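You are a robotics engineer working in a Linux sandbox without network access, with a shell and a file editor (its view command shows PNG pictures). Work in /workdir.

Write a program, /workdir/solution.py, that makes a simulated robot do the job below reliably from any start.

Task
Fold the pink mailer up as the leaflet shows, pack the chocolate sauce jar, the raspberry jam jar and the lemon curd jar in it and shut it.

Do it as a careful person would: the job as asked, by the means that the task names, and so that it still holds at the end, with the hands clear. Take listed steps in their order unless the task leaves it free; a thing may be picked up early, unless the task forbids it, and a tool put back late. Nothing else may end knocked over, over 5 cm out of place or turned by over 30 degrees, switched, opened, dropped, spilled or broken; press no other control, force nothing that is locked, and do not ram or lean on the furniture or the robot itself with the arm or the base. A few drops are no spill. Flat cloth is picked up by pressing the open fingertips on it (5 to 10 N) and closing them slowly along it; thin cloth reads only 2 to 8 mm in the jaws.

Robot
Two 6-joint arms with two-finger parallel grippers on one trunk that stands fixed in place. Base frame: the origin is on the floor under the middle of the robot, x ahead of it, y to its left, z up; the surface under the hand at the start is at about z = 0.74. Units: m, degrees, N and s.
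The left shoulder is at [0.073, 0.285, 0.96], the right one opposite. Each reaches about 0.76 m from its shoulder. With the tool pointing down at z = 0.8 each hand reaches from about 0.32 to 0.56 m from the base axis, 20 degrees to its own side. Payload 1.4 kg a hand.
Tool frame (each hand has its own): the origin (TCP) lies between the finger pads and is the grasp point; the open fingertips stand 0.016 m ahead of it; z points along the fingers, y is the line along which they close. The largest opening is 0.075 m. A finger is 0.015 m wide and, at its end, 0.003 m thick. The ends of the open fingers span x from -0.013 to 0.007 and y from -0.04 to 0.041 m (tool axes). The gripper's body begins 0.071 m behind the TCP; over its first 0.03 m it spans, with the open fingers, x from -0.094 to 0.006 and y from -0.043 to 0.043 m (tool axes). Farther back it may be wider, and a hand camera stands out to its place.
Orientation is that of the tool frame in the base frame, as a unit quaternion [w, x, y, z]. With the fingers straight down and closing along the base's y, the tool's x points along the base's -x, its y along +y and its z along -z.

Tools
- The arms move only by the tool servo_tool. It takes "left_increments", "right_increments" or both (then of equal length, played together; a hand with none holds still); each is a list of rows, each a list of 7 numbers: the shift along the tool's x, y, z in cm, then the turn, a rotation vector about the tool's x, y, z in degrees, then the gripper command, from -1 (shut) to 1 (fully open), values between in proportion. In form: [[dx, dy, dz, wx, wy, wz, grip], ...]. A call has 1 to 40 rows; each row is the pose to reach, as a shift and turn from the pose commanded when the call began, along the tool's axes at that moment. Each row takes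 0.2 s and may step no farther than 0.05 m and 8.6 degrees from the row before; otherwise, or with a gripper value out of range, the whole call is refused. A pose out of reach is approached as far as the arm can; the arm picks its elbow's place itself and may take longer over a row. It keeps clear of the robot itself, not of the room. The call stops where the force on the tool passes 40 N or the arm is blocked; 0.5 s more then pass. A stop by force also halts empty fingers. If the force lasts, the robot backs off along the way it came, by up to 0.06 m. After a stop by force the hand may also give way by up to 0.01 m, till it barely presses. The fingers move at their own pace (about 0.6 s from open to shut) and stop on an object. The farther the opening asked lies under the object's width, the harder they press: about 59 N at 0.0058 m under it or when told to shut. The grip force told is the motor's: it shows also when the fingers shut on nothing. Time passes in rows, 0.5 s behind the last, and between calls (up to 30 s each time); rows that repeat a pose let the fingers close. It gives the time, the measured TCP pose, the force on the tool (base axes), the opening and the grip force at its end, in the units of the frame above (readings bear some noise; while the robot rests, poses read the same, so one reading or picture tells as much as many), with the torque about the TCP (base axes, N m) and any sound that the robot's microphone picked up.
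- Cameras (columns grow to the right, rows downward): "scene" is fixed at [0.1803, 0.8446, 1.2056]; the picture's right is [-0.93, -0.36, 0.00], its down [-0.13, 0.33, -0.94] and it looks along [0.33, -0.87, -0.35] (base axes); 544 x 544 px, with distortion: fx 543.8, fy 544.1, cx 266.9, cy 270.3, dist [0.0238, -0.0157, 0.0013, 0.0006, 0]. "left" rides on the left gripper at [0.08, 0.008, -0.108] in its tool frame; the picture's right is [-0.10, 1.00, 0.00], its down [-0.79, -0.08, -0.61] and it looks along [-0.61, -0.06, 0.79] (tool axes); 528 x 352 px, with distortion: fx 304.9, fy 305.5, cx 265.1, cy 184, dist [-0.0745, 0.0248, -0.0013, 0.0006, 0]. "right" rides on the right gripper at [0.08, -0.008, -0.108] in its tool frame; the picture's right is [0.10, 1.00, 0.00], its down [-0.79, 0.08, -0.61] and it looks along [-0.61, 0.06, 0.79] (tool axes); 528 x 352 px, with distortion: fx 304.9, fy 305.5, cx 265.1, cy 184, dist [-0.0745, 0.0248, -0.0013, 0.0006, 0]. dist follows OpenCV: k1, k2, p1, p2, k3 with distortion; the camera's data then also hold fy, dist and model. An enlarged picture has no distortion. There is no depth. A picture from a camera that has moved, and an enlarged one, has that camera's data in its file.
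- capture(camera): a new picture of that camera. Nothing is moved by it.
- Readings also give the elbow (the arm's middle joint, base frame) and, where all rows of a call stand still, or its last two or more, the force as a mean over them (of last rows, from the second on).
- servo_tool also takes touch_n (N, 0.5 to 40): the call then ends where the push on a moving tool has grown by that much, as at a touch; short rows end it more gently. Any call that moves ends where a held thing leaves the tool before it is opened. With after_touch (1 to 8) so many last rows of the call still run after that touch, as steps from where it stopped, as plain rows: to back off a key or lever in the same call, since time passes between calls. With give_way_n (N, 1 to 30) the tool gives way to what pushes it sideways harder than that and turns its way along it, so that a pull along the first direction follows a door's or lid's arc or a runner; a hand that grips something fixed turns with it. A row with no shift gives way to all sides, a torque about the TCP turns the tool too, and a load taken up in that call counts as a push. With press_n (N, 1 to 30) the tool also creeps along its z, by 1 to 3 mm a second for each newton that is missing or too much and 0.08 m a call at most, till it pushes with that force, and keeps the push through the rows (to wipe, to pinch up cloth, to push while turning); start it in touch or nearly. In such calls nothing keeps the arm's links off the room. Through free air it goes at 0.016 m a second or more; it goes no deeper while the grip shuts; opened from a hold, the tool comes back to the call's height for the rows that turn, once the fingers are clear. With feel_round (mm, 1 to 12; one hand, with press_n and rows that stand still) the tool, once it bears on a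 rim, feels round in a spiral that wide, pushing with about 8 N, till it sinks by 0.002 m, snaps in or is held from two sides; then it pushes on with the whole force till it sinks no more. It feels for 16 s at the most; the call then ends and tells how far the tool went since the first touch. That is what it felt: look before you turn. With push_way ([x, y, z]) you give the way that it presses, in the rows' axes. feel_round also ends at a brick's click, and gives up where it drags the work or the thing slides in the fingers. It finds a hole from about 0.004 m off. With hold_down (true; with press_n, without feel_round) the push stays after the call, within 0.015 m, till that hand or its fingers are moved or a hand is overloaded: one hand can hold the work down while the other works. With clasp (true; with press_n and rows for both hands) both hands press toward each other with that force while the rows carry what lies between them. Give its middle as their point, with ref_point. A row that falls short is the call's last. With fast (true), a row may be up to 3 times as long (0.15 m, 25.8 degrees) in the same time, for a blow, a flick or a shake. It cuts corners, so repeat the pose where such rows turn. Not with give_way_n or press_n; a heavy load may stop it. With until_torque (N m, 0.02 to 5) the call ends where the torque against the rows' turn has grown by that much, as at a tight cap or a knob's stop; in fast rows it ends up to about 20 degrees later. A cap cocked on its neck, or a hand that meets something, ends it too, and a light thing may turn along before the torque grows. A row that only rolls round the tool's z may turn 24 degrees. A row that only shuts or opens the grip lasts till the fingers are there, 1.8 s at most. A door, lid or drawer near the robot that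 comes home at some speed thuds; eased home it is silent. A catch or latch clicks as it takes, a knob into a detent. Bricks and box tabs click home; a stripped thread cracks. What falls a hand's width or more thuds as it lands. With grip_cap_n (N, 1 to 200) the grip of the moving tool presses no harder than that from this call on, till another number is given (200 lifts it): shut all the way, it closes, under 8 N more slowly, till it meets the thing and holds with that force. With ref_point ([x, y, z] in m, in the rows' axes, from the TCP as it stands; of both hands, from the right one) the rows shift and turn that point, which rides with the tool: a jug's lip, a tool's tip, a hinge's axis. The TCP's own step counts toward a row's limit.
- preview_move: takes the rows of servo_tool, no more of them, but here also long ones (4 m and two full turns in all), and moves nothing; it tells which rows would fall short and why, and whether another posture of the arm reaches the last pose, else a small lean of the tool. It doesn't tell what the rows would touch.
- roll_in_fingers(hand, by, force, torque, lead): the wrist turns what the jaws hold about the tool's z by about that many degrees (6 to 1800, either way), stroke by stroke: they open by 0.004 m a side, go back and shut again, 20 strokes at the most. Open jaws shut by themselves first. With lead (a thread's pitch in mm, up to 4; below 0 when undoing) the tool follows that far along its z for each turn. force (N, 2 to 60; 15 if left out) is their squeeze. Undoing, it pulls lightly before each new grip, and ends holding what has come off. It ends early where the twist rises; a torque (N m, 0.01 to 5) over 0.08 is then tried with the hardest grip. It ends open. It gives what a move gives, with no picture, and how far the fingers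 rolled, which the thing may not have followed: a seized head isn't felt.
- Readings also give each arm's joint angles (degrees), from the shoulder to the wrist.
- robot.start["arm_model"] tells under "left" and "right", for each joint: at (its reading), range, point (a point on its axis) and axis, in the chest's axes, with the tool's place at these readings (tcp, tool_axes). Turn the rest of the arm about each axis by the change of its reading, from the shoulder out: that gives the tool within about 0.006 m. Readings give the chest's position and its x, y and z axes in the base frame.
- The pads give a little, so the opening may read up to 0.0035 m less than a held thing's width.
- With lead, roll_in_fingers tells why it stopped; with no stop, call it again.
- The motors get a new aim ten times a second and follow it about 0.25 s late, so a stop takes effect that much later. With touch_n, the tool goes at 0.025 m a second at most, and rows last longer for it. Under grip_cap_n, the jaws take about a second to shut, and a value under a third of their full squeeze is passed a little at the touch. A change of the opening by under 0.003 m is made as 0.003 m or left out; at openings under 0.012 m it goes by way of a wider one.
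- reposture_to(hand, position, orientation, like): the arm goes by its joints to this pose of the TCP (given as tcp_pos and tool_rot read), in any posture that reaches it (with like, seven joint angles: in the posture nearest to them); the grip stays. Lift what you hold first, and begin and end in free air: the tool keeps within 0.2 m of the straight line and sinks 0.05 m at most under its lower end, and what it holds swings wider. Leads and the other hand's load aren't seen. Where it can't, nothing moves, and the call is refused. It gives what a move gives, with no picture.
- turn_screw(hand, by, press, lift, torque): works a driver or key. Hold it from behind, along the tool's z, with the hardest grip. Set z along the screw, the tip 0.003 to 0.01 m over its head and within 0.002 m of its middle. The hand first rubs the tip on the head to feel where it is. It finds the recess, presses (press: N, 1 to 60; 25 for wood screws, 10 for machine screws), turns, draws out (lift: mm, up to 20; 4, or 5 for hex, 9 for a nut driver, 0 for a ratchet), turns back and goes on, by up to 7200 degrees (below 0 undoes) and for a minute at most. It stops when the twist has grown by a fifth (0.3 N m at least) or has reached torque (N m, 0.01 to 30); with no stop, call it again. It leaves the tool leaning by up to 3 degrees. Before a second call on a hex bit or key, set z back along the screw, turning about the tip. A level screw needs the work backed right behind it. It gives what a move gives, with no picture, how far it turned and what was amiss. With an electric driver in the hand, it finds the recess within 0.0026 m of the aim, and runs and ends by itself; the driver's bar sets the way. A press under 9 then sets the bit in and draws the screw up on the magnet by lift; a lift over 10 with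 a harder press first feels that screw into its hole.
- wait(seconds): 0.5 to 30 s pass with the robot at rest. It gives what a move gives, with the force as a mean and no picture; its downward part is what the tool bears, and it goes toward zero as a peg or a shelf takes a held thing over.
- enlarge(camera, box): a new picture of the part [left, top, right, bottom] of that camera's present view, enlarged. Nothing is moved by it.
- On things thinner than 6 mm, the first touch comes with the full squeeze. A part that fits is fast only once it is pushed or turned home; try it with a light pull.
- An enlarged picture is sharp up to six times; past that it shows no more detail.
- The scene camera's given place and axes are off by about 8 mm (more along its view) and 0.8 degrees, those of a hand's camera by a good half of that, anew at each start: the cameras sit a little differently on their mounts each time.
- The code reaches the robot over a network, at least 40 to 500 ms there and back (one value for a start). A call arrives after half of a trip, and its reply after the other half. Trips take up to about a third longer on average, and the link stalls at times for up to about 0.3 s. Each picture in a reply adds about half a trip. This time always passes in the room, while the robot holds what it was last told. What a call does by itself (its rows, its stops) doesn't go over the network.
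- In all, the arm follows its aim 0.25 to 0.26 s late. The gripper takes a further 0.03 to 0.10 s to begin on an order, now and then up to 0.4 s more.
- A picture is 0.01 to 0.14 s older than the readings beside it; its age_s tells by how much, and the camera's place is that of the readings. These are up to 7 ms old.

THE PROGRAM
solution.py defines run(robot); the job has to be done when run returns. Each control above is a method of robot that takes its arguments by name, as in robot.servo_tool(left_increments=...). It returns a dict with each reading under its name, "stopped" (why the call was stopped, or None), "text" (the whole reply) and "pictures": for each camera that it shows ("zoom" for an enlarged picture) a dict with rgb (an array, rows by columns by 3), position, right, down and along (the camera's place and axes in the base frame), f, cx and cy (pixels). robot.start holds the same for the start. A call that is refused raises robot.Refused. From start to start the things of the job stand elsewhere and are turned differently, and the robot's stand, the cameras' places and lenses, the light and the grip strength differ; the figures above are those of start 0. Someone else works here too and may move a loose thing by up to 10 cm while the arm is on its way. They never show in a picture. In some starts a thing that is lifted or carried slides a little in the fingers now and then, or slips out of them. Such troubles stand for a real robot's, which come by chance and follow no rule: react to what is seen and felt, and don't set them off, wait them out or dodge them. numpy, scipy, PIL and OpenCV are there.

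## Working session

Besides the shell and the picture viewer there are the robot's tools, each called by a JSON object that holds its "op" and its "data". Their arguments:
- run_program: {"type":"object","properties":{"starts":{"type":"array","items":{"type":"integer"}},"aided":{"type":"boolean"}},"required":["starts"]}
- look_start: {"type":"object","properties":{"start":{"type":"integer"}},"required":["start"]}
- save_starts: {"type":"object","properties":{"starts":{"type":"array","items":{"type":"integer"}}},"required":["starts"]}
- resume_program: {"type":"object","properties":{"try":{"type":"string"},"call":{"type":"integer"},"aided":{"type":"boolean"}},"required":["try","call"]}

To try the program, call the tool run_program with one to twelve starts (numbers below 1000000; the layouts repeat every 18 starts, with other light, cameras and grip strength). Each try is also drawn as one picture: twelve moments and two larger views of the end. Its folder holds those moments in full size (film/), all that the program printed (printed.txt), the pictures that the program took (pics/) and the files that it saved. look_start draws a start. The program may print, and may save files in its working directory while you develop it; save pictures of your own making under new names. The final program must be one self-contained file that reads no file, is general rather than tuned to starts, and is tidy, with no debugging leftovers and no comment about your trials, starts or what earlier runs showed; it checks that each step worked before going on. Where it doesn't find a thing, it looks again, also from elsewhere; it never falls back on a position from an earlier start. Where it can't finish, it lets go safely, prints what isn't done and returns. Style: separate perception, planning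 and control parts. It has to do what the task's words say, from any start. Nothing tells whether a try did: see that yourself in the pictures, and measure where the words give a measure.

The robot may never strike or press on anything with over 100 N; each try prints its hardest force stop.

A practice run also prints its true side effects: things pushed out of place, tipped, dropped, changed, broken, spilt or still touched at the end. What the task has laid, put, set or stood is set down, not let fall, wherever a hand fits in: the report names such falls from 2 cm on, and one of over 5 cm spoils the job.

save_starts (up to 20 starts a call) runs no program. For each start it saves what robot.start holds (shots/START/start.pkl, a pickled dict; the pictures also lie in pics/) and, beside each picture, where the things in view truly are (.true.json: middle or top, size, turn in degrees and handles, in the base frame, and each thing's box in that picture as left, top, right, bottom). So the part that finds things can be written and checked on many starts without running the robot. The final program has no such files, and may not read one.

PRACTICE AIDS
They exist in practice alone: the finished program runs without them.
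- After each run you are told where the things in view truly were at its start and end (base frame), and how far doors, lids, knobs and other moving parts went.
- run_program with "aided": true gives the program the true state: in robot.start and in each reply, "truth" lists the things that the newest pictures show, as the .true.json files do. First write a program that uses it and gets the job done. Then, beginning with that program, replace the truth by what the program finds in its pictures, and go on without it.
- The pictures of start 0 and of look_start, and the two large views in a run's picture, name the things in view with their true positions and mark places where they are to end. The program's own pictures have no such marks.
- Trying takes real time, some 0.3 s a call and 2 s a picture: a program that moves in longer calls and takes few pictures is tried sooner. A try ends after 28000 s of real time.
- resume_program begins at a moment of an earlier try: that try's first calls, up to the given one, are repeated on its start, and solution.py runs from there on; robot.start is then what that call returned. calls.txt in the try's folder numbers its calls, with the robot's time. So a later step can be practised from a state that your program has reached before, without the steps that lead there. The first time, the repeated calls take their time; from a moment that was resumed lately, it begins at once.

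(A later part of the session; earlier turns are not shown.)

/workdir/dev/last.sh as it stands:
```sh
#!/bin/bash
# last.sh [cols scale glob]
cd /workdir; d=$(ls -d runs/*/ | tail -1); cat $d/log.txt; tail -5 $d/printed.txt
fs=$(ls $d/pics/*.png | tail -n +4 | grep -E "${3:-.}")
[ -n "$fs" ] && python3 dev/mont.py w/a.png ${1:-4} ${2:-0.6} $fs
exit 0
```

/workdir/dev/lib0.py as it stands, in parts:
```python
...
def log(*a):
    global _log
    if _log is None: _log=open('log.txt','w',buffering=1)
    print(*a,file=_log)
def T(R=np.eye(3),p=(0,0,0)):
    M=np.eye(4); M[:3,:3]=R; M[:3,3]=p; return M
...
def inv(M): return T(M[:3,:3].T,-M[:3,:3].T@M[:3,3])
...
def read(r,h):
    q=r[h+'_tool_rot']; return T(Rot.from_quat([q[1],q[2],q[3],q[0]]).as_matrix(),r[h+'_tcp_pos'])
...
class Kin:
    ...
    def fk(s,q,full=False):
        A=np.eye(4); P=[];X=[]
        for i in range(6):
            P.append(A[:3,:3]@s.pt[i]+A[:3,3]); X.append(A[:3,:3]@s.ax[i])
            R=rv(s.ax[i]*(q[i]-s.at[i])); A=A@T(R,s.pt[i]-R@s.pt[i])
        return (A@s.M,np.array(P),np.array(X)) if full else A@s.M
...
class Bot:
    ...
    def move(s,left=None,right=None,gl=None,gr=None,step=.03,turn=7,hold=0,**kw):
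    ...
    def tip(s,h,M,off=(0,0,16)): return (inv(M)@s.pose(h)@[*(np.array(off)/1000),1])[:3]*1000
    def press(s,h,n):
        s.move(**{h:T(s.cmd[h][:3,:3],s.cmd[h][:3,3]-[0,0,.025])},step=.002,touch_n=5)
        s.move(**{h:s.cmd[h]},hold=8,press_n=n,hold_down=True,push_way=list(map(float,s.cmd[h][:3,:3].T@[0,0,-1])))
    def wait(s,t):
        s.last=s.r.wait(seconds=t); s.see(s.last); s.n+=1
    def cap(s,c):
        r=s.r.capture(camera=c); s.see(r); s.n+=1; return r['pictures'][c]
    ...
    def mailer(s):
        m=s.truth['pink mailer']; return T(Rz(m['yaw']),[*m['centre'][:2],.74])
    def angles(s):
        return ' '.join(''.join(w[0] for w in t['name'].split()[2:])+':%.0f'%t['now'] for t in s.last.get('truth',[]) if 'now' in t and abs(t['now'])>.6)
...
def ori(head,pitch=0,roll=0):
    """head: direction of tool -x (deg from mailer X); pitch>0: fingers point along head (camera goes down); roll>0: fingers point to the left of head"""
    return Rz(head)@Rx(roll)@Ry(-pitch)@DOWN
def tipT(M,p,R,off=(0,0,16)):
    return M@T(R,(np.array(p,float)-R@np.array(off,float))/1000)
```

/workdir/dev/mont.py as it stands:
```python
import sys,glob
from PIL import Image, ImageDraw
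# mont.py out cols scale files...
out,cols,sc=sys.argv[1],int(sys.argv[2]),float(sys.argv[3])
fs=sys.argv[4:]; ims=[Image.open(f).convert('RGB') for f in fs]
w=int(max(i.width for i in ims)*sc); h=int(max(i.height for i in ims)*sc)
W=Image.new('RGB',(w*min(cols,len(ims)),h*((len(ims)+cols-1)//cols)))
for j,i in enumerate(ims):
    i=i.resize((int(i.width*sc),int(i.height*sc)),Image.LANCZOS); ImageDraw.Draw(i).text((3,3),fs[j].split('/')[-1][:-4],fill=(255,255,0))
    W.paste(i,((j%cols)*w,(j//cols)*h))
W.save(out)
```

View /workdir/w/a.png

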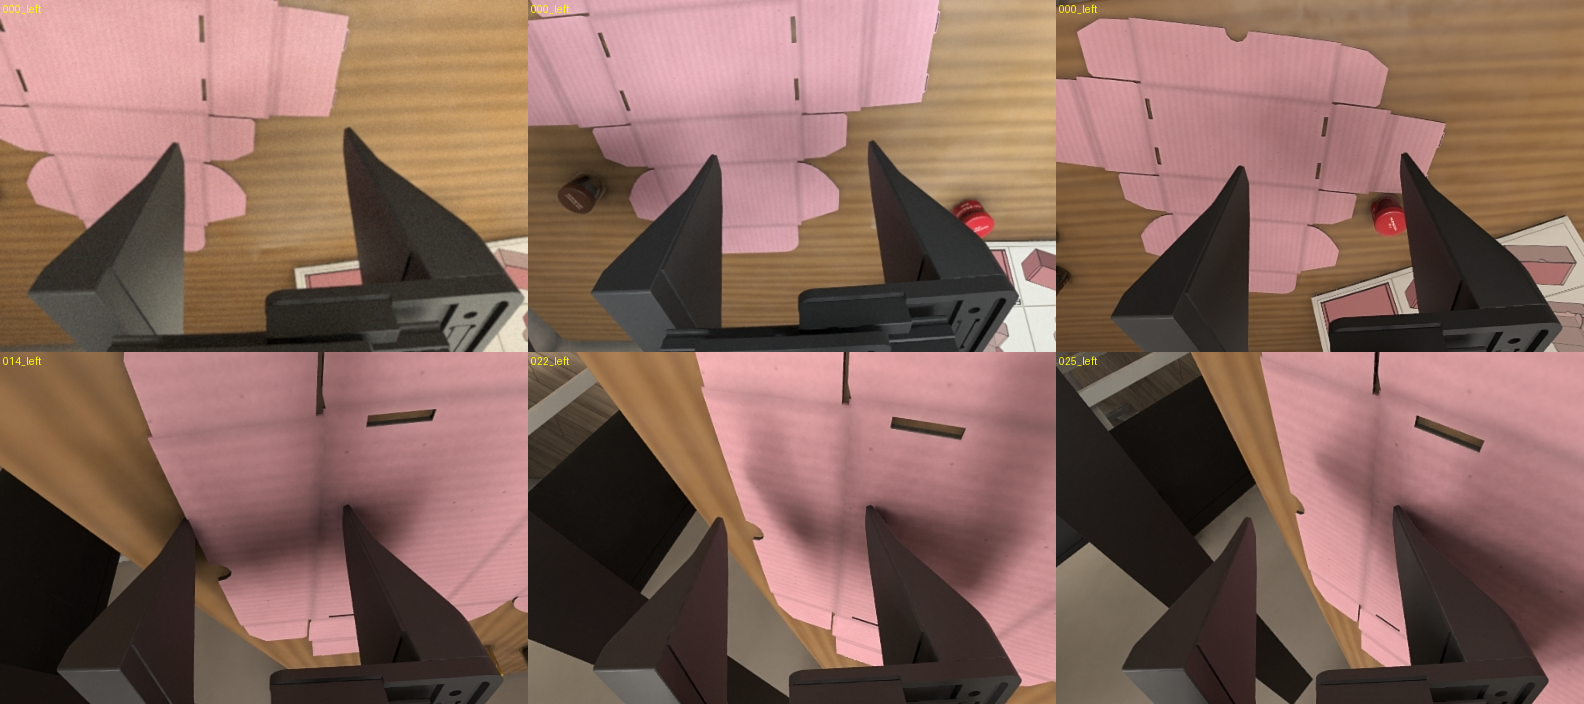

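```bash
cd /workdir; cat > solution.py <<'E'
import sys; sys.path.insert(0,'/workdir/dev')
from lib0 import *
def run(robot):
    b=Bot(robot)
    A=(0,-37.5,16); B=(0,37.5,16); X=-35
    R=lambda r: ori(0,20,r)
    for press,cap in((24,12),(30,18)):
        M=b.mailer()
        b.move(left=tipT(M,[X,-123,60],R(7),A),gl=1)
        b.move(left=tipT(M,[X,-123,14],R(7),A),step=.015)
        b.move(left=tipT(M,[X,-123,-8],R(7),A),step=.002,touch_n=5)
        pa=b.tip('left',M,A); z0=pa[2]; log('z0',z0)
        mom=lambda: (M[:3,:3].T@b.last['left_moment'])[0]
        fz=lambda: b.last['left_contact_force'][2]
        def rep(t):
            w=b.last['left_gripper_width']*500
            log(t,'A',b.tip('left',M,(0,-w,16)).round(1),'B',b.tip('left',M,(0,w,16)).round(1),'w',b.last['left_gripper_width'],b.last['left_grasp_force'],'F',(M[:3,:3].T@b.last['left_contact_force']).round(0),'Mx %.2f'%mom(),b.angles())
        pa[2]=z0-press
        b.move(left=tipT(M,pa,R(7),A),step=.003); rep('press')
        for r in np.arange(6,-4,-1.):
            b.move(left=tipT(M,pa,R(r),A)); rep(f'level{r}')
            if mom()>-.1: break
        b.move(gl=.6,hold=3,grip_cap_n=cap); rep('close')
        pb=(inv(M)@b.cmd['left']@[0,.0375,.016,1])[:3]*1000
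        for r in(0,6,12,18,24,30,35):
            pb[2]-=np.clip((press-fz())*.7,-3,4)+.8
            b.move(left=tipT(M,pb,R(-r),B),turn=6); rep(f'roll{r}')
            if b.last['left_grasp_force']<2: break
        b.cap('left')
        b.move(left=tipT(M,pb,R(-max(r-15,0)),B),turn=4); rep(f'back')
        b.move(gl=1,hold=2); rep('open')
        b.move(left=tipT(M,[X,pb[1],70],R(0),B),step=.02); rep('up')
        b.wait(5); rep('w')
        if b.truth['front wall']['now']>5: break
    b.wait(30); rep('w')
    pickle.dump((b.cmd,b.grip),open('state.pkl','wb'))
E
```

```text
(no output)
```

{"op": "run_program", "data": {"starts": [14], "aided": true}}

```text
start 14: the program ran to its end; ended at 95 s after 36 calls; force stops 1, the hardest at 40 N; side effects: none; picture: runs/015_start14/film.png
truly, at the start (base frame, m): pink mailer middle [0.387, 0.033, 0.741], turned -104.0 degrees; chocolate sauce jar middle [0.583, -0.331, 0.759], turned 115.0 degrees; pink mailer inside top [0.391, 0.032, 0.743], turned -104.0 degrees; raspberry jam jar middle [0.507, 0.206, 0.759], turned 16.0 degrees; lemon curd jar middle [0.492, -0.293, 0.759], turned 2.0 degrees; pink mailer left front ear middle [0.332, 0.175, 0.741], turned to -0.0 degrees (shut 90.0, open 0.0); pink mailer front wall middle [0.302, 0.054, 0.741], turned to 0.0 degrees (shut 90.0, open 0.0); pink mailer left outer wall middle [0.419, 0.164, 0.741], turned to -0.0 degrees (shut 90.0, open 0.0); pink mailer left wall top middle [0.427, 0.198, 0.741], turned to 0.0 degrees (shut 90.0, open 0.0); pink mailer left inner wall middle [0.435, 0.232, 0.741], turned to 0.0 degrees (shut 90.0, open 0.0); pink mailer left back ear middle [0.501, 0.134, 0.741], turned to 0.0 degrees (shut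 90.0, open 0.0); pink mailer back wall middle [0.473, 0.012, 0.741], turned to -0.0 degrees (shut 90.0, open 0.0); pink mailer right front ear middle [0.274, -0.068, 0.741], turned to -0.0 degrees (shut 90.0, open 0.0); pink mailer right outer wall middle [0.356, -0.098, 0.741], turned to -0.0 degrees (shut 90.0, open 0.0); pink mailer right wall top middle [0.348, -0.132, 0.741], turned to 0.0 degrees (shut 90.0, open 0.0); pink mailer left lid wing middle [0.584, 0.104, 0.741], turned to 0.0 degrees (shut 90.0, open 0.0)
truly, at the end (base frame, m): pink mailer middle [0.388, 0.032, 0.742], turned -103.0 degrees; chocolate sauce jar middle [0.583, -0.331, 0.759], turned 115.0 degrees; pink mailer inside top [0.392, 0.031, 0.743], turned -103.0 degrees; raspberry jam jar middle [0.507, 0.206, 0.759], turned 16.0 degrees; lemon curd jar middle [0.492, -0.293, 0.759], turned 2.0 degrees; pink mailer front wall middle [0.303, 0.052, 0.747], turned to 10.6 degrees (shut 90.0, open 0.0); pink mailer left front ear middle [0.333, 0.174, 0.747], turned to 0.0 degrees (shut 90.0, open 0.0); pink mailer left outer wall middle [0.419, 0.163, 0.742], turned to 0.1 degrees (shut 90.0, open 0.0); pink mailer left wall top middle [0.427, 0.197, 0.742], turned to -0.0 degrees (shut 90.0, open 0.0); pink mailer right front ear middle [0.275, -0.069, 0.747], turned to -0.0 degrees (shut 90.0, open 0.0); pink mailer left inner wall middle [0.435, 0.231, 0.742], turned to -0.0 degrees (shut 90.0, open 0.0); pink mailer back wall middle [0.474, 0.012, 0.742], turned to -0.1 degrees (shut 90.0, open 0.0); pink mailer left back ear middle [0.501, 0.134, 0.742], turned to 0.0 degrees (shut 90.0, open 0.0); pink mailer right outer wall middle [0.356, -0.099, 0.742], turned to 0.2 degrees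 (shut 90.0, open 0.0); pink mailer right wall top middle [0.348, -0.133, 0.742], turned to -0.0 degrees (shut 90.0, open 0.0); pink mailer right back ear middle [0.443, -0.11, 0.742], turned to 0.0 degrees (shut 90.0, open 0.0)
truly, parts that move: pink mailer left front ear turns from 90 (shut) to 0 (open) degrees: -0 at the start, -0 to -0 on the way, 0 at the end; pink mailer front wall turns from 90 (shut) to 0 (open) degrees: 0 at the start, 0 to 31.5 on the way, 10.6 at the end; pink mailer left outer wall turns from 90 (shut) to 0 (open) degrees: -0 at the start, -0 to 0.1 on the way, 0.1 at the end; pink mailer left wall top turns from 90 (shut) to 0 (open) degrees: 0 at the start, 0 to 0 on the way, -0 at the end; pink mailer left inner wall turns from 90 (shut) to 0 (open) degrees: 0 at the start, 0 to 0 on the way, -0 at the end; pink mailer left back ear turns from 90 (shut) to 0 (open) degrees: 0 at the start, 0 to 0 on the way, 0 at the end; pink mailer back wall turns from 90 (shut) to 0 (open) degrees: -0 at the start, -0.1 to -0 on the way, -0.1 at the end; pink mailer right front ear turns from 90 (shut) to 0 (open) degrees: -0 at the start, -0 to -0 on the way, -0 at the end
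```

```bash
cd /workdir; dev/last.sh 2 1 left
```

```text
z0 6.136730400841487
press A [ -34.3 -123.     3.8] B [-35.2 -48.6  12.6] w 0.075 0.1 F [-3. -3. 23.] Mx -0.97 
level6.0 A [ -34.2 -123.1    3.3] B [-35.4 -48.5  10.4] w 0.075 0.0 F [-3. -2. 21.] Mx -0.94 
level5.0 A [ -34.3 -122.8    3.1] B [-35.6 -48.1   9.1] w 0.075 0.0 F [-3. -5. 23.] Mx -0.22 
level4.0 A [ -35.  -122.2    3.8] B [-36.3 -48.    8.7] w 0.0744 0.1 F [-3. -8. 22.] Mx 0.63 
close A [ -35.2 -118.6    3.5] B [-36.4 -47.8   8.6] w 0.071 12.1 F [-2. -6. 21.] Mx 0.24 
roll0 A [ -35.5 -118.6    7.3] B [-36.7 -47.7   7.7] w 0.0709 12.2 F [-2. -6. 20.] Mx 0.57 fw:4
roll6 A [ -36.  -117.6   12.9] B [-36.9 -47.3   6.4] w 0.0706 10.2 F [-1. -4. 16.] Mx 0.69 fw:11
roll12 A [ -34.4 -108.5   17.1] B [-35.2 -48.2   5.1] w 0.0615 0.1 F [-1. -1. 16.] Mx 0.38 
back A [ -34.3 -109.6    6.8] B [-35.7 -48.3   6.9] w 0.0613 0.0 F [-3. -5. 26.] Mx 0.59 
STOP stopped in row 1 (left hand): the force on the tool passed its limit at 40 N (the readings are from after the stop); the commanded pose is now the measured one
open A [ -33.5 -120.3   11.5] B [-35.1 -45.3  10.5] w 0.075 0.0 F [-1. -2.  4.] Mx 0.02 fw:1
up A [ -34.2 -122.1   63.1] B [-34.1 -47.1  63.6] w 0.075 0.0 F [ 0. -0. -2.] Mx 0.00 fw:1
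w A [ -34.3 -122.1   64. ] B [-34.2 -47.1  64.5] w 0.075 0.1 F [-0. -0. -1.] Mx 0.02 fw:1
z0 6.556123246254705
press A [ -34.1 -121.1    3.2] B [-35.5 -46.6  11.6] w 0.075 0.2 F [-5. -3. 30.] Mx -1.23 fw:1
level6.0 A [ -33.8 -121.     2.9] B [-35.3 -46.4   9.8] w 0.075 0.1 F [-4. -4. 27.] Mx -1.12 fw:1
level5.0 A [ -33.9 -121.     3. ] B [-35.6 -46.2   9.1] w 0.075 0.1 F [-3. -5. 26.] Mx -0.67 fw:1
level4.0 A [ -35.  -119.8    2.5] B [-36.9 -45.5   8.1] w 0.0745 0.2 F [-2. -9. 26.] Mx 0.67 fw:1
close A [ -34.7 -117.9    2.8] B [-36.6 -45.5   8.2] w 0.0727 15.7 F [-2. -7. 26.] Mx 0.57 fw:1
roll0 A [ -34.5 -118.1    6.5] B [-35.9 -45.5   7.1] w 0.0726 15.1 F [-3. -5. 25.] Mx 0.72 fw:6
roll6 A [ -34.3 -117.    12.9] B [-35.3 -46.9   5.8] w 0.0705 14.3 F [-3. -7. 22.] Mx 0.70 fw:13
roll12 A [ -36.  -115.    18.4] B [-36.9 -48.7   4.5] w 0.0678 10.0 F [-2. -5. 20.] Mx 0.71 fw:19
roll18 A [ -35.8 -113.4   22.9] B [-36.6 -54.6   2.7] w 0.0622 7.5 F [-3. -3. 21.] Mx 0.69 fw:26
roll24 A [ -36.  -110.8   27.6] B [-36.7 -55.    1.4] w 0.0616 4.3 F [-3. -0. 18.] Mx 0.57 fw:32
roll30 A [ -35.4 -106.7   31.7] B [-37.  -55.6   0. ] w 0.0602 0.0 F [-2.  1. 16.] Mx 0.30 fw:11
back A [ -33.1 -112.    19.8] B [-35.8 -54.8   2.2] w 0.0599 0.1 F [-2. -1. 28.] Mx 0.58 fw:11
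open A [ -32.7 -124.7   25.4] B [-36.1 -54.8   1.8] w 0.0738 0.0 F [-3. -2. 28.] Mx 0.75 fw:11
up A [ -35.5 -121.9   68.7] B [-35.9 -47.   68.3] w 0.0749 0.0 F [-1.  1.  0.] Mx -0.00 fw:11
w A [ -35.6 -122.    68.6] B [-36.  -47.1  68.2] w 0.0749 0.0 F [ 0.  0. -1.] Mx -0.02 fw:11
w A [ -35.6 -122.4   68.6] B [-36.  -47.5  68.2] w 0.0749 0.1 F [-0. -0.  0.] Mx -0.02 fw:11
```

```bash
cd /workdir; cat runs/015_start14/calls.txt | tail -2 | cut -c1-200; cat > solution.py <<'E'
import sys; sys.path.insert(0,'/workdir/dev')
from lib0 import *
def run(robot):
    b=Bot(robot,pickle.load(open('/workdir/runs/015_start14/state.pkl','rb')))
    A=(0,-37.5,16); B=(0,37.5,16); X=-35
    R=lambda r: ori(0,20,r)
    for press,cap in((24,10),(24,10),(24,12),(24,14)):
        M=b.mailer()
        b.move(left=tipT(M,[X,-48,80],R(2),B),gl=1)
        b.move(left=tipT(M,[X,-48,18],R(2),B),step=.015)
        b.move(left=tipT(M,[X,-48,-8],R(2),B),step=.002,touch_n=5)
        pb=b.tip('left',M,B); log('z0',pb)
        mom=lambda: (M[:3,:3].T@b.last['left_moment'])[0]
        fz=lambda: b.last['left_contact_force'][2]
        def rep(t):
            w=b.last['left_gripper_width']*500
            log(t,'A',b.tip('left',M,(0,-w,16)).round(0),'B',b.tip('left',M,(0,w,16)).round(0),'w',b.last['left_gripper_width'],b.last['left_grasp_force'],'F',(M[:3,:3].T@b.last['left_contact_force']).round(0),'Mx %.2f'%mom(),b.angles())
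        pb[2]-=press
        b.move(left=tipT(M,pb,R(2),B),step=.003); rep('press')
        b.move(gl=-1,hold=3,grip_cap_n=cap); rep('close')
        for r in(6,12,18,24,30,35):
            Bc=(0,b.last['left_gripper_width']*500,16)
            pb[:2]=b.tip('left',M,Bc)[:2]
            pb[2]-=np.clip((press-fz())*.7,-3,4)+.8
            b.move(left=tipT(M,pb,R(-r),Bc),turn=6); rep(f'roll{r}')
        b.cap('left')
        pb[2]=b.tip('left',M,Bc)[2]-4
        b.move(left=tipT(M,pb,R(-r),Bc),turn=4); rep(f'ease')
        pb[2]+=12
        b.move(left=tipT(M,pb,R(-5),Bc),turn=4,gl=1); rep(f'back')
        b.move(left=tipT(M,[X,pb[1],80],R(0),Bc),step=.02); rep('up')
        b.wait(5); rep('w')
        if b.truth['front wall']['now']>80: break
    b.wait(30); rep('w')
    pickle.dump((b.cmd,b.grip),open('state.pkl','wb'))
E
```

```text
35 64.0 s wait
36 94.6 s wait
```

{"op": "resume_program", "data": {"try": "015_start14", "call": 36, "aided": true}}

```text
start 14: the program ran to its end; ended at 248 s after 65 calls; force stops 1, the hardest at 40 N; side effects: none; picture: runs/016_start14/film.png
truly, at the start (base frame, m): pink mailer middle [0.387, 0.033, 0.741], turned -104.0 degrees; chocolate sauce jar middle [0.583, -0.331, 0.759], turned 115.0 degrees; pink mailer inside top [0.391, 0.032, 0.743], turned -104.0 degrees; raspberry jam jar middle [0.507, 0.206, 0.759], turned 16.0 degrees; lemon curd jar middle [0.492, -0.293, 0.759], turned 2.0 degrees; pink mailer left front ear middle [0.332, 0.175, 0.741], turned to -0.0 degrees (shut 90.0, open 0.0); pink mailer front wall middle [0.302, 0.054, 0.741], turned to 0.0 degrees (shut 90.0, open 0.0); pink mailer left outer wall middle [0.419, 0.164, 0.741], turned to -0.0 degrees (shut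 90.0, open 0.0); pink mailer left wall top middle [0.427, 0.198, 0.741], turned to 0.0 degrees (shut 90.0, open 0.0); pink mailer left inner wall middle [0.435, 0.232, 0.741], turned to 0.0 degrees (shut 90.0, open 0.0); pink mailer left back ear middle [0.501, 0.134, 0.741], turned to 0.0 degrees (shut 90.0, open 0.0); pink mailer back wall middle [0.473, 0.012, 0.741], turned to -0.0 degrees (shut 90.0, open 0.0); pink mailer right front ear middle [0.274, -0.068, 0.741], turned to -0.0 degrees (shut 90.0, open 0.0); pink mailer right outer wall middle [0.356, -0.098, 0.741], turned to -0.0 degrees (shut 90.0, open 0.0); pink mailer right wall top middle [0.348, -0.132, 0.741], turned to 0.0 degrees (shut 90.0, open 0.0); pink mailer left lid wing middle [0.584, 0.104, 0.741], turned to 0.0 degrees (shut 90.0, open 0.0)
truly, at the end (base frame, m): pink mailer middle [0.418, 0.024, 0.742], turned -98.0 degrees; chocolate sauce jar middle [0.583, -0.331, 0.759], turned 115.0 degrees; pink mailer inside top [0.422, 0.023, 0.743], turned -98.0 degrees; raspberry jam jar middle [0.52, 0.205, 0.759], turned 15.0 degrees; lemon curd jar middle [0.492, -0.293, 0.759], turned 2.0 degrees; pink mailer front wall middle [0.35, 0.034, 0.77], turned to 66.6 degrees (shut 90.0, open 0.0); pink mailer left front ear middle [0.369, 0.158, 0.769], turned to 0.0 degrees (shut 90.0, open 0.0); pink mailer left outer wall middle [0.438, 0.158, 0.742], turned to 0.1 degrees (shut 90.0, open 0.0); pink mailer left wall top middle [0.443, 0.192, 0.742], turned to -0.1 degrees (shut 90.0, open 0.0); pink mailer back wall middle [0.505, 0.011, 0.742], turned to 0.0 degrees (shut 90.0, open 0.0); pink mailer left inner wall middle [0.448, 0.226, 0.742], turned to -0.1 degrees (shut 90.0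, open 0.0); pink mailer right front ear middle [0.332, -0.09, 0.769], turned to -0.0 degrees (shut 90.0, open 0.0); pink mailer left back ear middle [0.522, 0.135, 0.742], turned to 0.3 degrees (shut 90.0, open 0.0); pink mailer right outer wall middle [0.398, -0.109, 0.742], turned to 0.1 degrees (shut 90.0, open 0.0); pink mailer right wall top middle [0.393, -0.144, 0.742], turned to -0.1 degrees (shut 90.0, open 0.0); pink mailer right back ear middle [0.486, -0.112, 0.742], turned to 0.1 degrees (shut 90.0, open 0.0)
truly, parts that move: pink mailer left front ear turns from 90 (shut) to 0 (open) degrees: -0 at the start, -0 to -0 on the way, 0 at the end; pink mailer front wall turns from 90 (shut) to 0 (open) degrees: 0 at the start, 0 to 121.3 on the way, 66.6 at the end; pink mailer left outer wall turns from 90 (shut) to 0 (open) degrees: -0 at the start, -0 to 0.8 on the way, 0.1 at the end; pink mailer left wall top turns from 90 (shut) to 0 (open) degrees: 0 at the start, -0.1 to 0 on the way, -0.1 at the end; pink mailer left inner wall turns from 90 (shut) to 0 (open) degrees: 0 at the start, -0.1 to 0 on the way, -0.1 at the end; pink mailer left back ear turns from 90 (shut) to 0 (open) degrees: 0 at the start, 0 to 0.3 on the way, 0.3 at the end; pink mailer back wall turns from 90 (shut) to 0 (open) degrees: -0 at the start, -0.2 to 3.6 on the way, 0 at the end; pink mailer right front ear turns from 90 (shut) to 0 (open) degrees: -0 at the start, -0 to -0 on the way, -0 at the end
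```

```bash
cd /workdir; dev/last.sh 2 1 left
```

```text
z0 [-35.1091 -46.6648  11.6789]
press A [ -34. -121.    6.] B [-34. -47.   8.] w 0.0744 0.0 F [-3. -6. 20.] Mx 0.58 fw:11
close A [ -34. -118.    6.] B [-35. -47.   9.] w 0.071 11.6 F [-2. -5. 19.] Mx 0.41 fw:11
roll6 A [ -35. -117.   14.] B [-35. -47.   7.] w 0.0705 8.6 F [-2. -5. 17.] Mx 0.56 fw:20
roll12 A [ -35. -113.   19.] B [-36. -50.   5.] w 0.0647 6.8 F [-1. -3. 16.] Mx 0.50 fw:25
roll18 A [ -35. -111.   23.] B [-36. -55.   4.] w 0.0588 7.0 F [-1. -1. 15.] Mx 0.37 fw:24
roll24 A [ -35. -109.   27.] B [-35. -55.   3.] w 0.0588 7.6 F [-1. -1. 16.] Mx 0.53 fw:30
roll30 A [ -35. -106.   31.] B [-35. -55.   1.] w 0.0587 7.1 F [-2. -1. 15.] Mx 0.49 fw:36
roll35 A [ -36. -103.   34.] B [-36. -55.   0.] w 0.0587 7.5 F [-2.  1. 14.] Mx 0.50 fw:41
ease A [-35. -98.  30.] B [-36. -63.   6.] w 0.042 0.1 F [-0.  3.  1.] Mx -0.02 fw:15
back A [ -35. -128.   18.] B [-36. -54.  10.] w 0.075 0.0 F [-0.  1. -0.] Mx -0.06 fw:13
up A [ -35. -123.   77.] B [-35. -48.  78.] w 0.075 0.1 F [ 0.  1. -1.] Mx 0.00 fw:13
w A [ -35. -123.   77.] B [-35. -48.  78.] w 0.075 0.0 F [ 1.  1. -1.] Mx 0.00 fw:13
z0 [-34.4752 -47.4501  11.6681]
press A [ -35. -122.    5.] B [-36. -47.   8.] w 0.0744 0.1 F [-3. -7. 19.] Mx 0.57 fw:13
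close A [ -35. -118.    5.] B [-35. -48.   9.] w 0.0699 10.9 F [-2. -6. 18.] Mx 0.38 fw:13
roll6 A [ -35. -116.   14.] B [-35. -47.   7.] w 0.0693 7.5 F [-2. -4. 16.] Mx 0.52 fw:23
roll12 A [ -35. -113.   19.] B [-35. -55.   6.] w 0.0594 4.5 F [-2. -1. 17.] Mx 0.40 fw:28
roll18 A [ -35. -112.   22.] B [-35. -57.   4.] w 0.058 9.3 F [-3. -1. 17.] Mx 0.52 fw:34
roll24 A [ -35. -110.   27.] B [-35. -57.   3.] w 0.058 9.9 F [-2.  1. 16.] Mx 0.47 fw:40
roll30 A [ -36. -107.   31.] B [-36. -57.   1.] w 0.058 9.2 F [-2. -1. 15.] Mx 0.49 fw:46
roll35 A [ -36. -104.   34.] B [-36. -57.   0.] w 0.058 9.0 F [-1. -0. 16.] Mx 0.53 fw:51
ease A [ -38. -102.   39.] B [-38. -61.   9.] w 0.0511 10.6 F [-0. -1.  7.] Mx 0.36 fw:53
back A [ -36. -128.   18.] B [-36. -54.   9.] w 0.0746 0.1 F [1. 1. 3.] Mx 0.08 fw:24
up A [ -36. -124.   77.] B [-36. -49.  77.] w 0.0748 0.1 F [1. 1. 0.] Mx 0.07 fw:24
w A [ -37. -125.   77.] B [-37. -50.  77.] w 0.0748 0.2 F [-0.  0. -0.] Mx 0.00 fw:24
z0 [-35.1636 -47.1818  11.6338]
press A [ -35. -121.    6.] B [-35. -47.   9.] w 0.0743 0.0 F [-2. -6. 18.] Mx 0.54 fw:24
close A [ -34. -115.    6.] B [-34. -49.   9.] w 0.0659 8.3 F [-2. -4. 16.] Mx 0.31 fw:24
roll6 A [ -35. -113.   13.] B [-35. -51.   7.] w 0.0622 7.4 F [-2. -4. 15.] Mx 0.41 fw:34
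roll12 A [ -36. -110.   17.] B [-36. -56.   5.] w 0.0553 14.3 F [-2. -3. 16.] Mx 0.36 fw:40
roll18 A [ -36. -108.   21.] B [-36. -56.   4.] w 0.0551 12.8 F [-2. -3. 17.] Mx 0.49 fw:46
roll24 A [ -36. -106.   25.] B [-35. -56.   2.] w 0.0549 12.0 F [-2. -0. 16.] Mx 0.48 fw:52
roll30 A [ -36. -104.   29.] B [-35. -57.   1.] w 0.0547 11.2 F [-2. -0. 14.] Mx 0.41 fw:58
roll35 A [ -36. -101.   32.] B [-36. -57.   0.] w 0.0545 10.0 F [-1.  1. 14.] Mx 0.43 fw:64
ease A [-36. -92.  39.] B [-36. -63.  18.] w 0.0357 8.0 F [-1. -0.  6.] Mx 0.29 fw:73
back A [ -35. -123.   18.] B [-36. -49.  10.] w 0.0746 0.1 F [0. 1. 2.] Mx 0.04 fw:34
up A [ -35. -123.   78.] B [-35. -48.  77.] w 0.0747 0.1 F [-0. -0. -0.] Mx 0.02 fw:34
w A [ -35. -123.   78.] B [-35. -48.  77.] w 0.0747 0.0 F [-0. -1. -1.] Mx 0.02 fw:34
z0 [-35.7366 -48.3077  11.5046]
press A [ -34. -123.    6.] B [-35. -49.   9.] w 0.0742 0.1 F [-2. -6. 18.] Mx 0.47 fw:34
close A [-30. -59.   9.] B [-30. -57.   9.] w 0.0026 21.3 F [-1. -2. 11.] Mx 0.15 fw:83 low:1
roll6 A [-31. -57.   6.] B [-31. -55.   5.] w 0.0025 19.8 F [-3. -4. 14.] Mx 0.23 fw:97 low:1
roll12 A [-32. -57.   4.] B [-32. -54.   4.] w 0.0026 20.7 F [-3. -4. 11.] Mx 0.31 fw:103 low:1
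roll18 A [-33. -57.   3.] B [-33. -54.   2.] w 0.0026 20.3 F [-2. -3. 12.] Mx 0.42 fw:108 low:1
roll24 A [-34. -56.   1.] B [-34. -54.   0.] w 0.0027 21.7 F [-2. -4. 14.] Mx 0.69 fw:114 low:1
roll30 A [-35. -57.   0.] B [-35. -54.  -1.] w 0.0032 24.2 F [-3. -5. 13.] Mx 1.13 fw:120 low:1
roll35 A [-32. -54.   3.] B [-32. -50.   0.] w 0.0046 18.3 F [ 2. -3. 13.] Mx 1.32 fw:121 low:1 bw:1
ease A [-34. -54.  11.] B [-34. -51.   9.] w 0.004 14.7 F [1. 2. 4.] Mx 0.60 fw:119 low:1 bw:4
back A [ -34. -112.   21.] B [-35. -39.   9.] w 0.0747 0.0 F [ 0. -1.  6.] Mx 0.02 fw:67
up A [-35. -94.  77.] B [-35. -19.  77.] w 0.075 0.1 F [ 1.  2. -1.] Mx 0.01 fw:67
w A [-35. -94.  78.] B [-35. -19.  77.] w 0.075 0.2 F [ 1.  1. -2.] Mx 0.04 fw:67
w A [-35. -94.  78.] B [-35. -19.  78.] w 0.075 0.1 F [-0.  1. -0.] Mx -0.04 fw:67
```

```bash
cd /workdir
ls runs/016_start14/film; python3 dev/mont.py w/a.png 3 0.9 $(ls runs/016_start14/film/*.png | tail -4 | head -3)  $(ls runs/016_start14/pics/*_left.png | tail -3); tail -1 runs/016_start14/calls.txt
```

```text
00_0s.png
01_11s.png
02_31s.png
03_47s.png
04_58s.png
05_102s.png
06_114s.png
07_140s.png
08_157s.png
09_179s.png
10_212s.png
11_248s.png
101 248.4 s wait
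```

View /workdir/w/a.png

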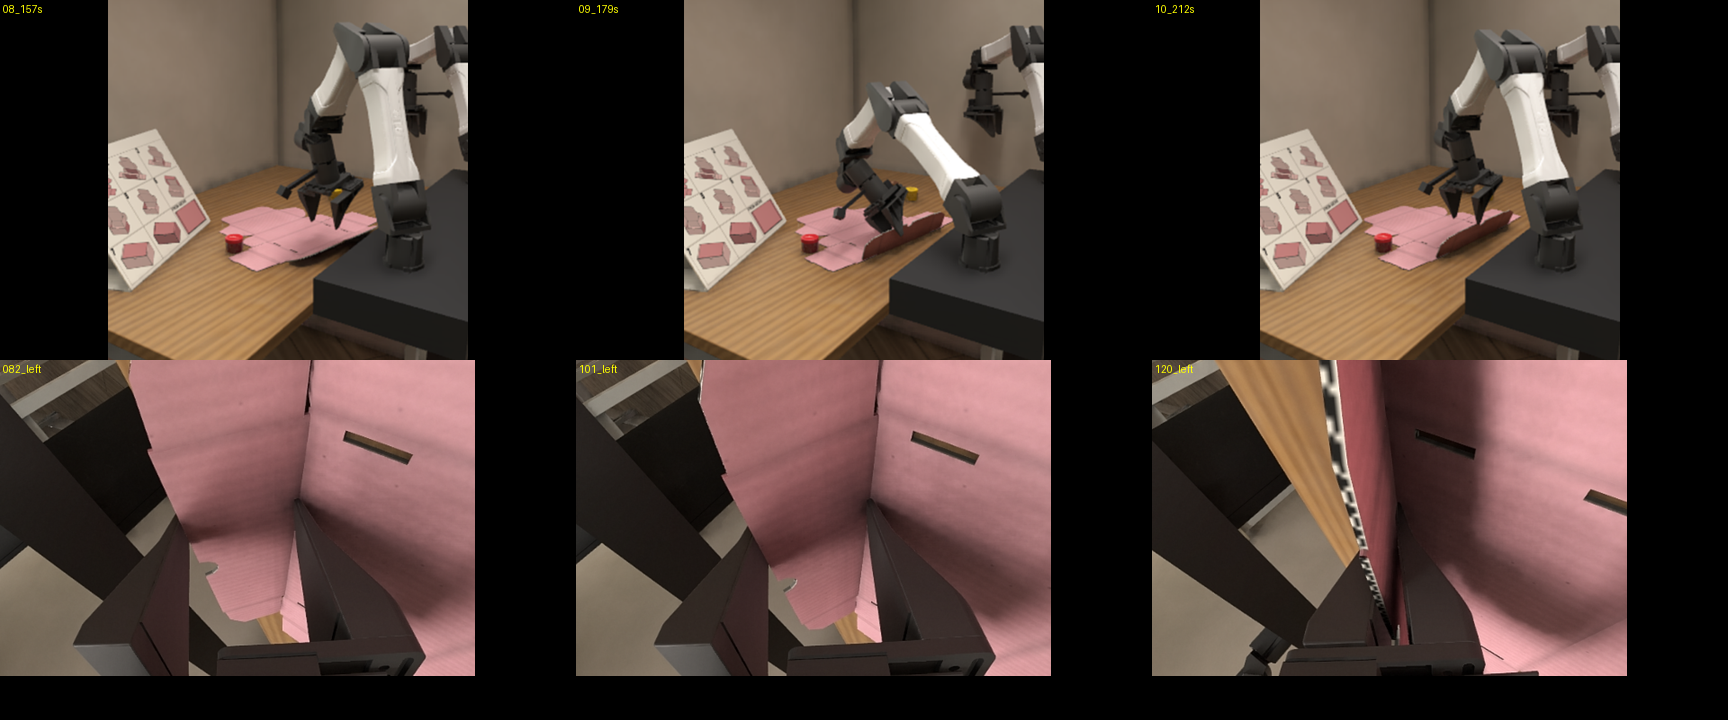

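```bash
cd /workdir; cat > solution.py <<'E'
import sys; sys.path.insert(0,'/workdir/dev')
from lib0 import *
def run(robot):
    b=Bot(robot,pickle.load(open('/workdir/runs/016_start14/state.pkl','rb')))
    M=b.mailer()
    RL=ori(0,25,0); RR=ori(180,25,0)
    b.move(left=tipT(M,[-60,-110,100],RL),gl=-1,right=tipT(M,[75,35,100],RR),gr=-1,grip_cap_n=20)
    b.move(right=tipT(M,[75,35,20],RR),step=.015); b.press('right',18)
    b.rep('hold','right',M)
    def P(a,r=48): a=np.radians(a); return [-60,-56.5-r*np.cos(a)-4*np.sin(a),1.5+r*np.sin(a)-4*np.cos(a)]
    def rep(t):
        log(t,'tip',b.tip('left',M).round(0),'F',(M[:3,:3].T@b.last['left_contact_force']).round(1),b.angles(),(inv(M)@[*b.truth['pink mailer']['centre'],1]*1000)[:3].round(),b.truth['pink mailer']['yaw'])
    b.move(left=tipT(M,[-60,-110,35],RL),step=.015)
    for a in(70,90,110,125): b.move(left=tipT(M,P(a),RL),step=.008,hold=1); rep(f'a{a}')
    b.wait(30); rep('held30')
    for a in(110,90,70,50): b.move(left=tipT(M,P(a),RL),step=.005,hold=1); rep(f'a{a}')
    b.wait(30); rep('rest30')
    for a in(70,90,110,130,145,160,170,180,190): b.move(left=tipT(M,P(a),RL),step=.008,hold=1); rep(f'a{a}')
    b.cap('left'); b.cap('right')
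    for a in(170,150,130,110,90,70): b.move(left=tipT(M,P(a),RL),step=.005,hold=1); rep(f'a{a}')
    b.wait(30); rep('rest30')
    b.wait(30); rep('rest60')
    pickle.dump((b.cmd,b.grip),open('state.pkl','wb'))
E
```

```text
(no output)
```

{"op": "resume_program", "data": {"try": "016_start14", "call": 101, "aided": true}}

```text
start 14: the program ran to its end; ended at 419 s after 34 calls; force stops 0; side effects: mailer is still touched; picture: runs/017_start14/film.png
truly, at the start (base frame, m): pink mailer middle [0.387, 0.033, 0.741], turned -104.0 degrees; chocolate sauce jar middle [0.583, -0.331, 0.759], turned 115.0 degrees; pink mailer inside top [0.391, 0.032, 0.743], turned -104.0 degrees; raspberry jam jar middle [0.507, 0.206, 0.759], turned 16.0 degrees; lemon curd jar middle [0.492, -0.293, 0.759], turned 2.0 degrees; pink mailer left front ear middle [0.332, 0.175, 0.741], turned to -0.0 degrees (shut 90.0, open 0.0); pink mailer front wall middle [0.302, 0.054, 0.741], turned to 0.0 degrees (shut 90.0, open 0.0); pink mailer left outer wall middle [0.419, 0.164, 0.741], turned to -0.0 degrees (shut 90.0, open 0.0); pink mailer left wall top middle [0.427, 0.198, 0.741], turned to 0.0 degrees (shut 90.0, open 0.0); pink mailer left inner wall middle [0.435, 0.232, 0.741], turned to 0.0 degrees (shut 90.0, open 0.0); pink mailer left back ear middle [0.501, 0.134, 0.741], turned to 0.0 degrees (shut 90.0, open 0.0); pink mailer back wall middle [0.473, 0.012, 0.741], turned to -0.0 degrees (shut 90.0, open 0.0); pink mailer right front ear middle [0.274, -0.068, 0.741], turned to -0.0 degrees (shut 90.0, open 0.0); pink mailer right outer wall middle [0.356, -0.098, 0.741], turned to -0.0 degrees (shut 90.0, open 0.0); pink mailer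 right wall top middle [0.348, -0.132, 0.741], turned to 0.0 degrees (shut 90.0, open 0.0); pink mailer left lid wing middle [0.584, 0.104, 0.741], turned to 0.0 degrees (shut 90.0, open 0.0)
truly, at the end (base frame, m): pink mailer middle [0.423, 0.027, 0.741], turned -98.0 degrees; chocolate sauce jar middle [0.583, -0.331, 0.759], turned 115.0 degrees; pink mailer inside top [0.427, 0.027, 0.743], turned -98.0 degrees; raspberry jam jar middle [0.523, 0.205, 0.759], turned 15.0 degrees; lemon curd jar middle [0.492, -0.293, 0.759], turned 2.0 degrees; pink mailer left front ear middle [0.378, 0.16, 0.771], turned to -5.6 degrees (shut 90.0, open 0.0); pink mailer right back ear middle [0.491, -0.109, 0.742], turned to 0.1 degrees (shut 90.0, open 0.0); pink mailer right outer wall middle [0.404, -0.106, 0.742], turned to 0.1 degrees (shut 90.0, open 0.0); pink mailer front wall middle [0.363, 0.036, 0.773], turned to 82.9 degrees (shut 90.0, open 0.0); pink mailer right wall top middle [0.399, -0.141, 0.742], turned to -0.1 degrees (shut 90.0, open 0.0); pink mailer back wall middle [0.51, 0.015, 0.741], turned to 0.0 degrees (shut 90.0, open 0.0); pink mailer right front ear middle [0.343, -0.088, 0.771], turned to -5.6 degrees (shut 90.0, open 0.0); pink mailer left outer wall middle [0.442, 0.161, 0.742], turned to 0.1 degrees (shut 90.0, open 0.0); pink mailer right inner wall middle [0.394, -0.175, 0.742], turned to -0.0 degrees (shut 90.0, open 0.0); pink mailer left wall top middle [0.446, 0.195, 0.742], turned to -0.1 degrees (shut 90.0, open 0.0); pink mailer right lid wing middle [0.58, -0.111, 0.741], turned to 0.0 degrees (shut 90.0, open 0.0)
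truly, parts that move: pink mailer left front ear turns from 90 (shut) to 0 (open) degrees: -0 at the start, -17.7 to -0 on the way, -5.6 at the end; pink mailer front wall turns from 90 (shut) to 0 (open) degrees: 0 at the start, 0 to 143.1 on the way, 82.9 at the end; pink mailer left outer wall turns from 90 (shut) to 0 (open) degrees: -0 at the start, -0 to 0.8 on the way, 0.1 at the end; pink mailer left wall top turns from 90 (shut) to 0 (open) degrees: 0 at the start, -0.1 to 0 on the way, -0.1 at the end; pink mailer left inner wall turns from 90 (shut) to 0 (open) degrees: 0 at the start, -0.1 to 0 on the way, -0.1 at the end; pink mailer left back ear turns from 90 (shut) to 0 (open) degrees: 0 at the start, 0 to 0.3 on the way, 0.3 at the end; pink mailer back wall turns from 90 (shut) to 0 (open) degrees: -0 at the start, -0.2 to 3.6 on the way, 0 at the end; pink mailer right front ear turns from 90 (shut) to 0 (open) degrees: -0 at the start, -17.7 to -0 on the way, -5.6 at the end
```

```bash
cd /workdir; dev/last.sh 2 1 'left|right'
```

```text
#4 hold r tip [75.7 33.8  7.6] cmd [75.7 33.9 11. ] F [ 4.  -4.9 16. ] dA 0.5 | [-0.  0.  1.] -98.0 0 fw:67
a70 tip [-60. -84.  43.] F [ 0.3 -0.2  0.6] fw:74 [-0.  0.  1.] -98.0
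a90 tip [-61. -71.  47.] F [-1.5 -1.9 -0.4] fw:85 [-0.  0.  2.] -98.0
a110 tip [-61. -55.  46.] F [-1.1 -3.5  1.3] fw:99 [-0.  1.  1.] -98.0
a125 tip [-62. -47.  44.] F [-1.6 -2.9  1.8] fw:107 [-0.  1.  1.] -98.0
held30 tip [-62. -46.  44.] F [-0.5 -2.3  2.5] fw:107 [-1.  2.  1.] -98.0
a110 tip [-61. -51.  45.] F [ 0.1 -0.1  1.2] fw:103 [-1.  2.  1.] -98.0
a90 tip [-61. -66.  46.] F [ 0.9 -0.1  0.5] fw:89 [-1.  2.  1.] -98.0
a70 tip [-61. -80.  43.] F [0.2 0.6 0.7] fw:77 [-1.  2.  1.] -98.0
a50 tip [-61. -92.  34.] F [-0.2 -0.   0.7] fw:69 [-1.  2.  1.] -98.0
rest30 tip [-61. -92.  34.] F [-0.2  0.9 -0.6] fw:68 [-2.  3.  1.] -98.0
a70 tip [-60. -83.  43.] F [-0.6 -1.1  0.4] fw:72 [-2.  3.  1.] -98.0
a90 tip [-61. -69.  46.] F [ 0.4 -1.8  0.1] fw:85 [-2.  3.  1.] -98.0
a110 tip [-61. -55.  46.] F [-0.5 -2.5  1.6] fw:97 [-2.  3.  1.] -98.0
a130 tip [-61. -45.  42.] F [-0.5 -3.6  2.1] fw:108 [-2.  3.  1.] -98.0
a145 tip [-61. -38.  37.] F [-1.  -2.8  5.1] fw:120 [-2.  3.  1.] -98.0
a160 tip [-61. -31.  31.] F [-2.3 -4.3  6.6] lfe:-1 fw:135 rfe:-1 [-2.  3.  1.] -98.0
a170 tip [-61. -30.  29.] F [ 0.  -3.8 10. ] lfe:-5 fw:137 rfe:-5 [-2.  3.  1.] -98.0
a180 tip [-61. -28.  27.] F [-1.4 -4.2 12.5] lfe:-11 fw:140 rfe:-11 [-2.  3.  1.] -98.0
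a190 tip [-60. -27.  26.] F [-2.1 -5.1 15.1] lfe:-17 fw:143 rfe:-17 [-2.  3.  1.] -98.0
a170 tip [-61. -28.  27.] F [-1.8 -2.7  9.6] lfe:-18 fw:143 rfe:-18 [-2.  3.  1.] -98.0
a150 tip [-60. -31.  32.] F [-0.3 -1.5  3.5] lfe:-7 fw:136 rfe:-7 [-2.  3.  1.] -98.0
a130 tip [-60. -40.  38.] F [-0.7 -1.   1.4] lfe:-6 fw:118 rfe:-6 [-2.  3.  1.] -98.0
a110 tip [-60. -49.  44.] F [-0.8 -0.2  0.6] lfe:-6 fw:104 rfe:-6 [-2.  3.  1.] -98.0
a90 tip [-61. -62.  48.] F [-0.4  1.2 -0.4] lfe:-6 fw:91 rfe:-6 [-2.  3.  1.] -98.0
a70 tip [-60. -77.  43.] F [-0.7  1.1 -1.1] lfe:-6 fw:83 rfe:-6 [-2.  3.  1.] -98.0
rest30 tip [-60. -78.  43.] F [ 0.6  0.4 -0.8] lfe:-6 fw:83 rfe:-6 [-4.  4.  1.] -98.0
rest60 tip [-60. -78.  44.] F [ 0.1  1.2 -0.4] lfe:-6 fw:83 rfe:-6 [-4.  5.  1.] -98.0
```

```bash
cd /workdir
python3 -c "
import sys; sys.path.insert(0,'dev')
from lib0 import *
s=pickle.load(open('shots/14/start.pkl','rb'))
m=s['arm_model']['left']
for k,v in m.items(): print(k,v)
K=Kin(s,'left'); print(K.fk(K.at), read(s,'left'))
A,P,X=K.fk(np.zeros(6),True); print(A,P,X)
"; tail -1 runs/017_start14/calls.txt
```

```text
at [30.74, 15.62, 0.0, 93.18, 70.68, 90.16, 30.9]
range [[-148.0, 173.0], [-88.0, 118.0], [0.0, 0.0], [2.0, 175.0], [-88.0, 88.0], [2.0, 178.0], [-118.0, 118.0]]
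point [[0.06, 0.3, -0.0409], [0.0772, 0.2898, 0.0], [0.0772, 0.2898, 0.0], [0.1383, 0.2534, 0.2543], [0.3542, 0.125, 0.2321], [0.3888, 0.1045, 0.1585], [0.3551, 0.1246, 0.1228]]
axis [[0.0, 0.0, -1.0], [0.5112, 0.8595, 0.0], [0.0, 0.0, 0.0], [0.5112, 0.8595, 0.0], [0.5112, 0.8595, 0.0], [0.8594, -0.5112, 0.0091], [-0.0092, 0.0022, 1.0]]
slides [False, False, False, False, False, False, False]
tcp [0.3123, 0.1242, -0.0086]
tool_axes [[-1.0, -0.0027, -0.0092], [-0.0027, 1.0, -0.0023], [0.0092, -0.0022, -1.0]]
[[-1.     -0.0027  0.0092  0.3125]
 [-0.0027  1.     -0.0022  0.1242]
 [-0.0092 -0.0023 -1.      0.9514]
 [ 0.      0.      0.      1.    ]] [[-1.     -0.004   0.008   0.3124]
 [-0.004   1.     -0.002   0.1243]
 [-0.008  -0.002  -1.      0.9511]
 [ 0.      0.      0.      1.    ]]
[[ 1.     -0.      0.0001  0.0643]
 [ 0.0001 -0.     -1.      0.1337]
 [ 0.      1.     -0.      1.5429]
 [ 0.      0.      0.      1.    ]] [[ 0.0602  0.3     0.9191]
 [ 0.0802  0.3     0.96  ]
 [ 0.0802  0.3     1.2241]
 [ 0.0203  0.3     1.469 ]
 [-0.0193  0.3001  1.543 ]
 [ 0.0203  0.2647  1.5429]] [[ 0.      0.     -1.    ]
 [ 0.      1.      0.    ]
 [ 0.      1.      0.    ]
 [ 0.      1.     -0.    ]
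 [-1.     -0.     -0.    ]
 [-0.0001  1.     -0.    ]]
135 419.1 s wait
```

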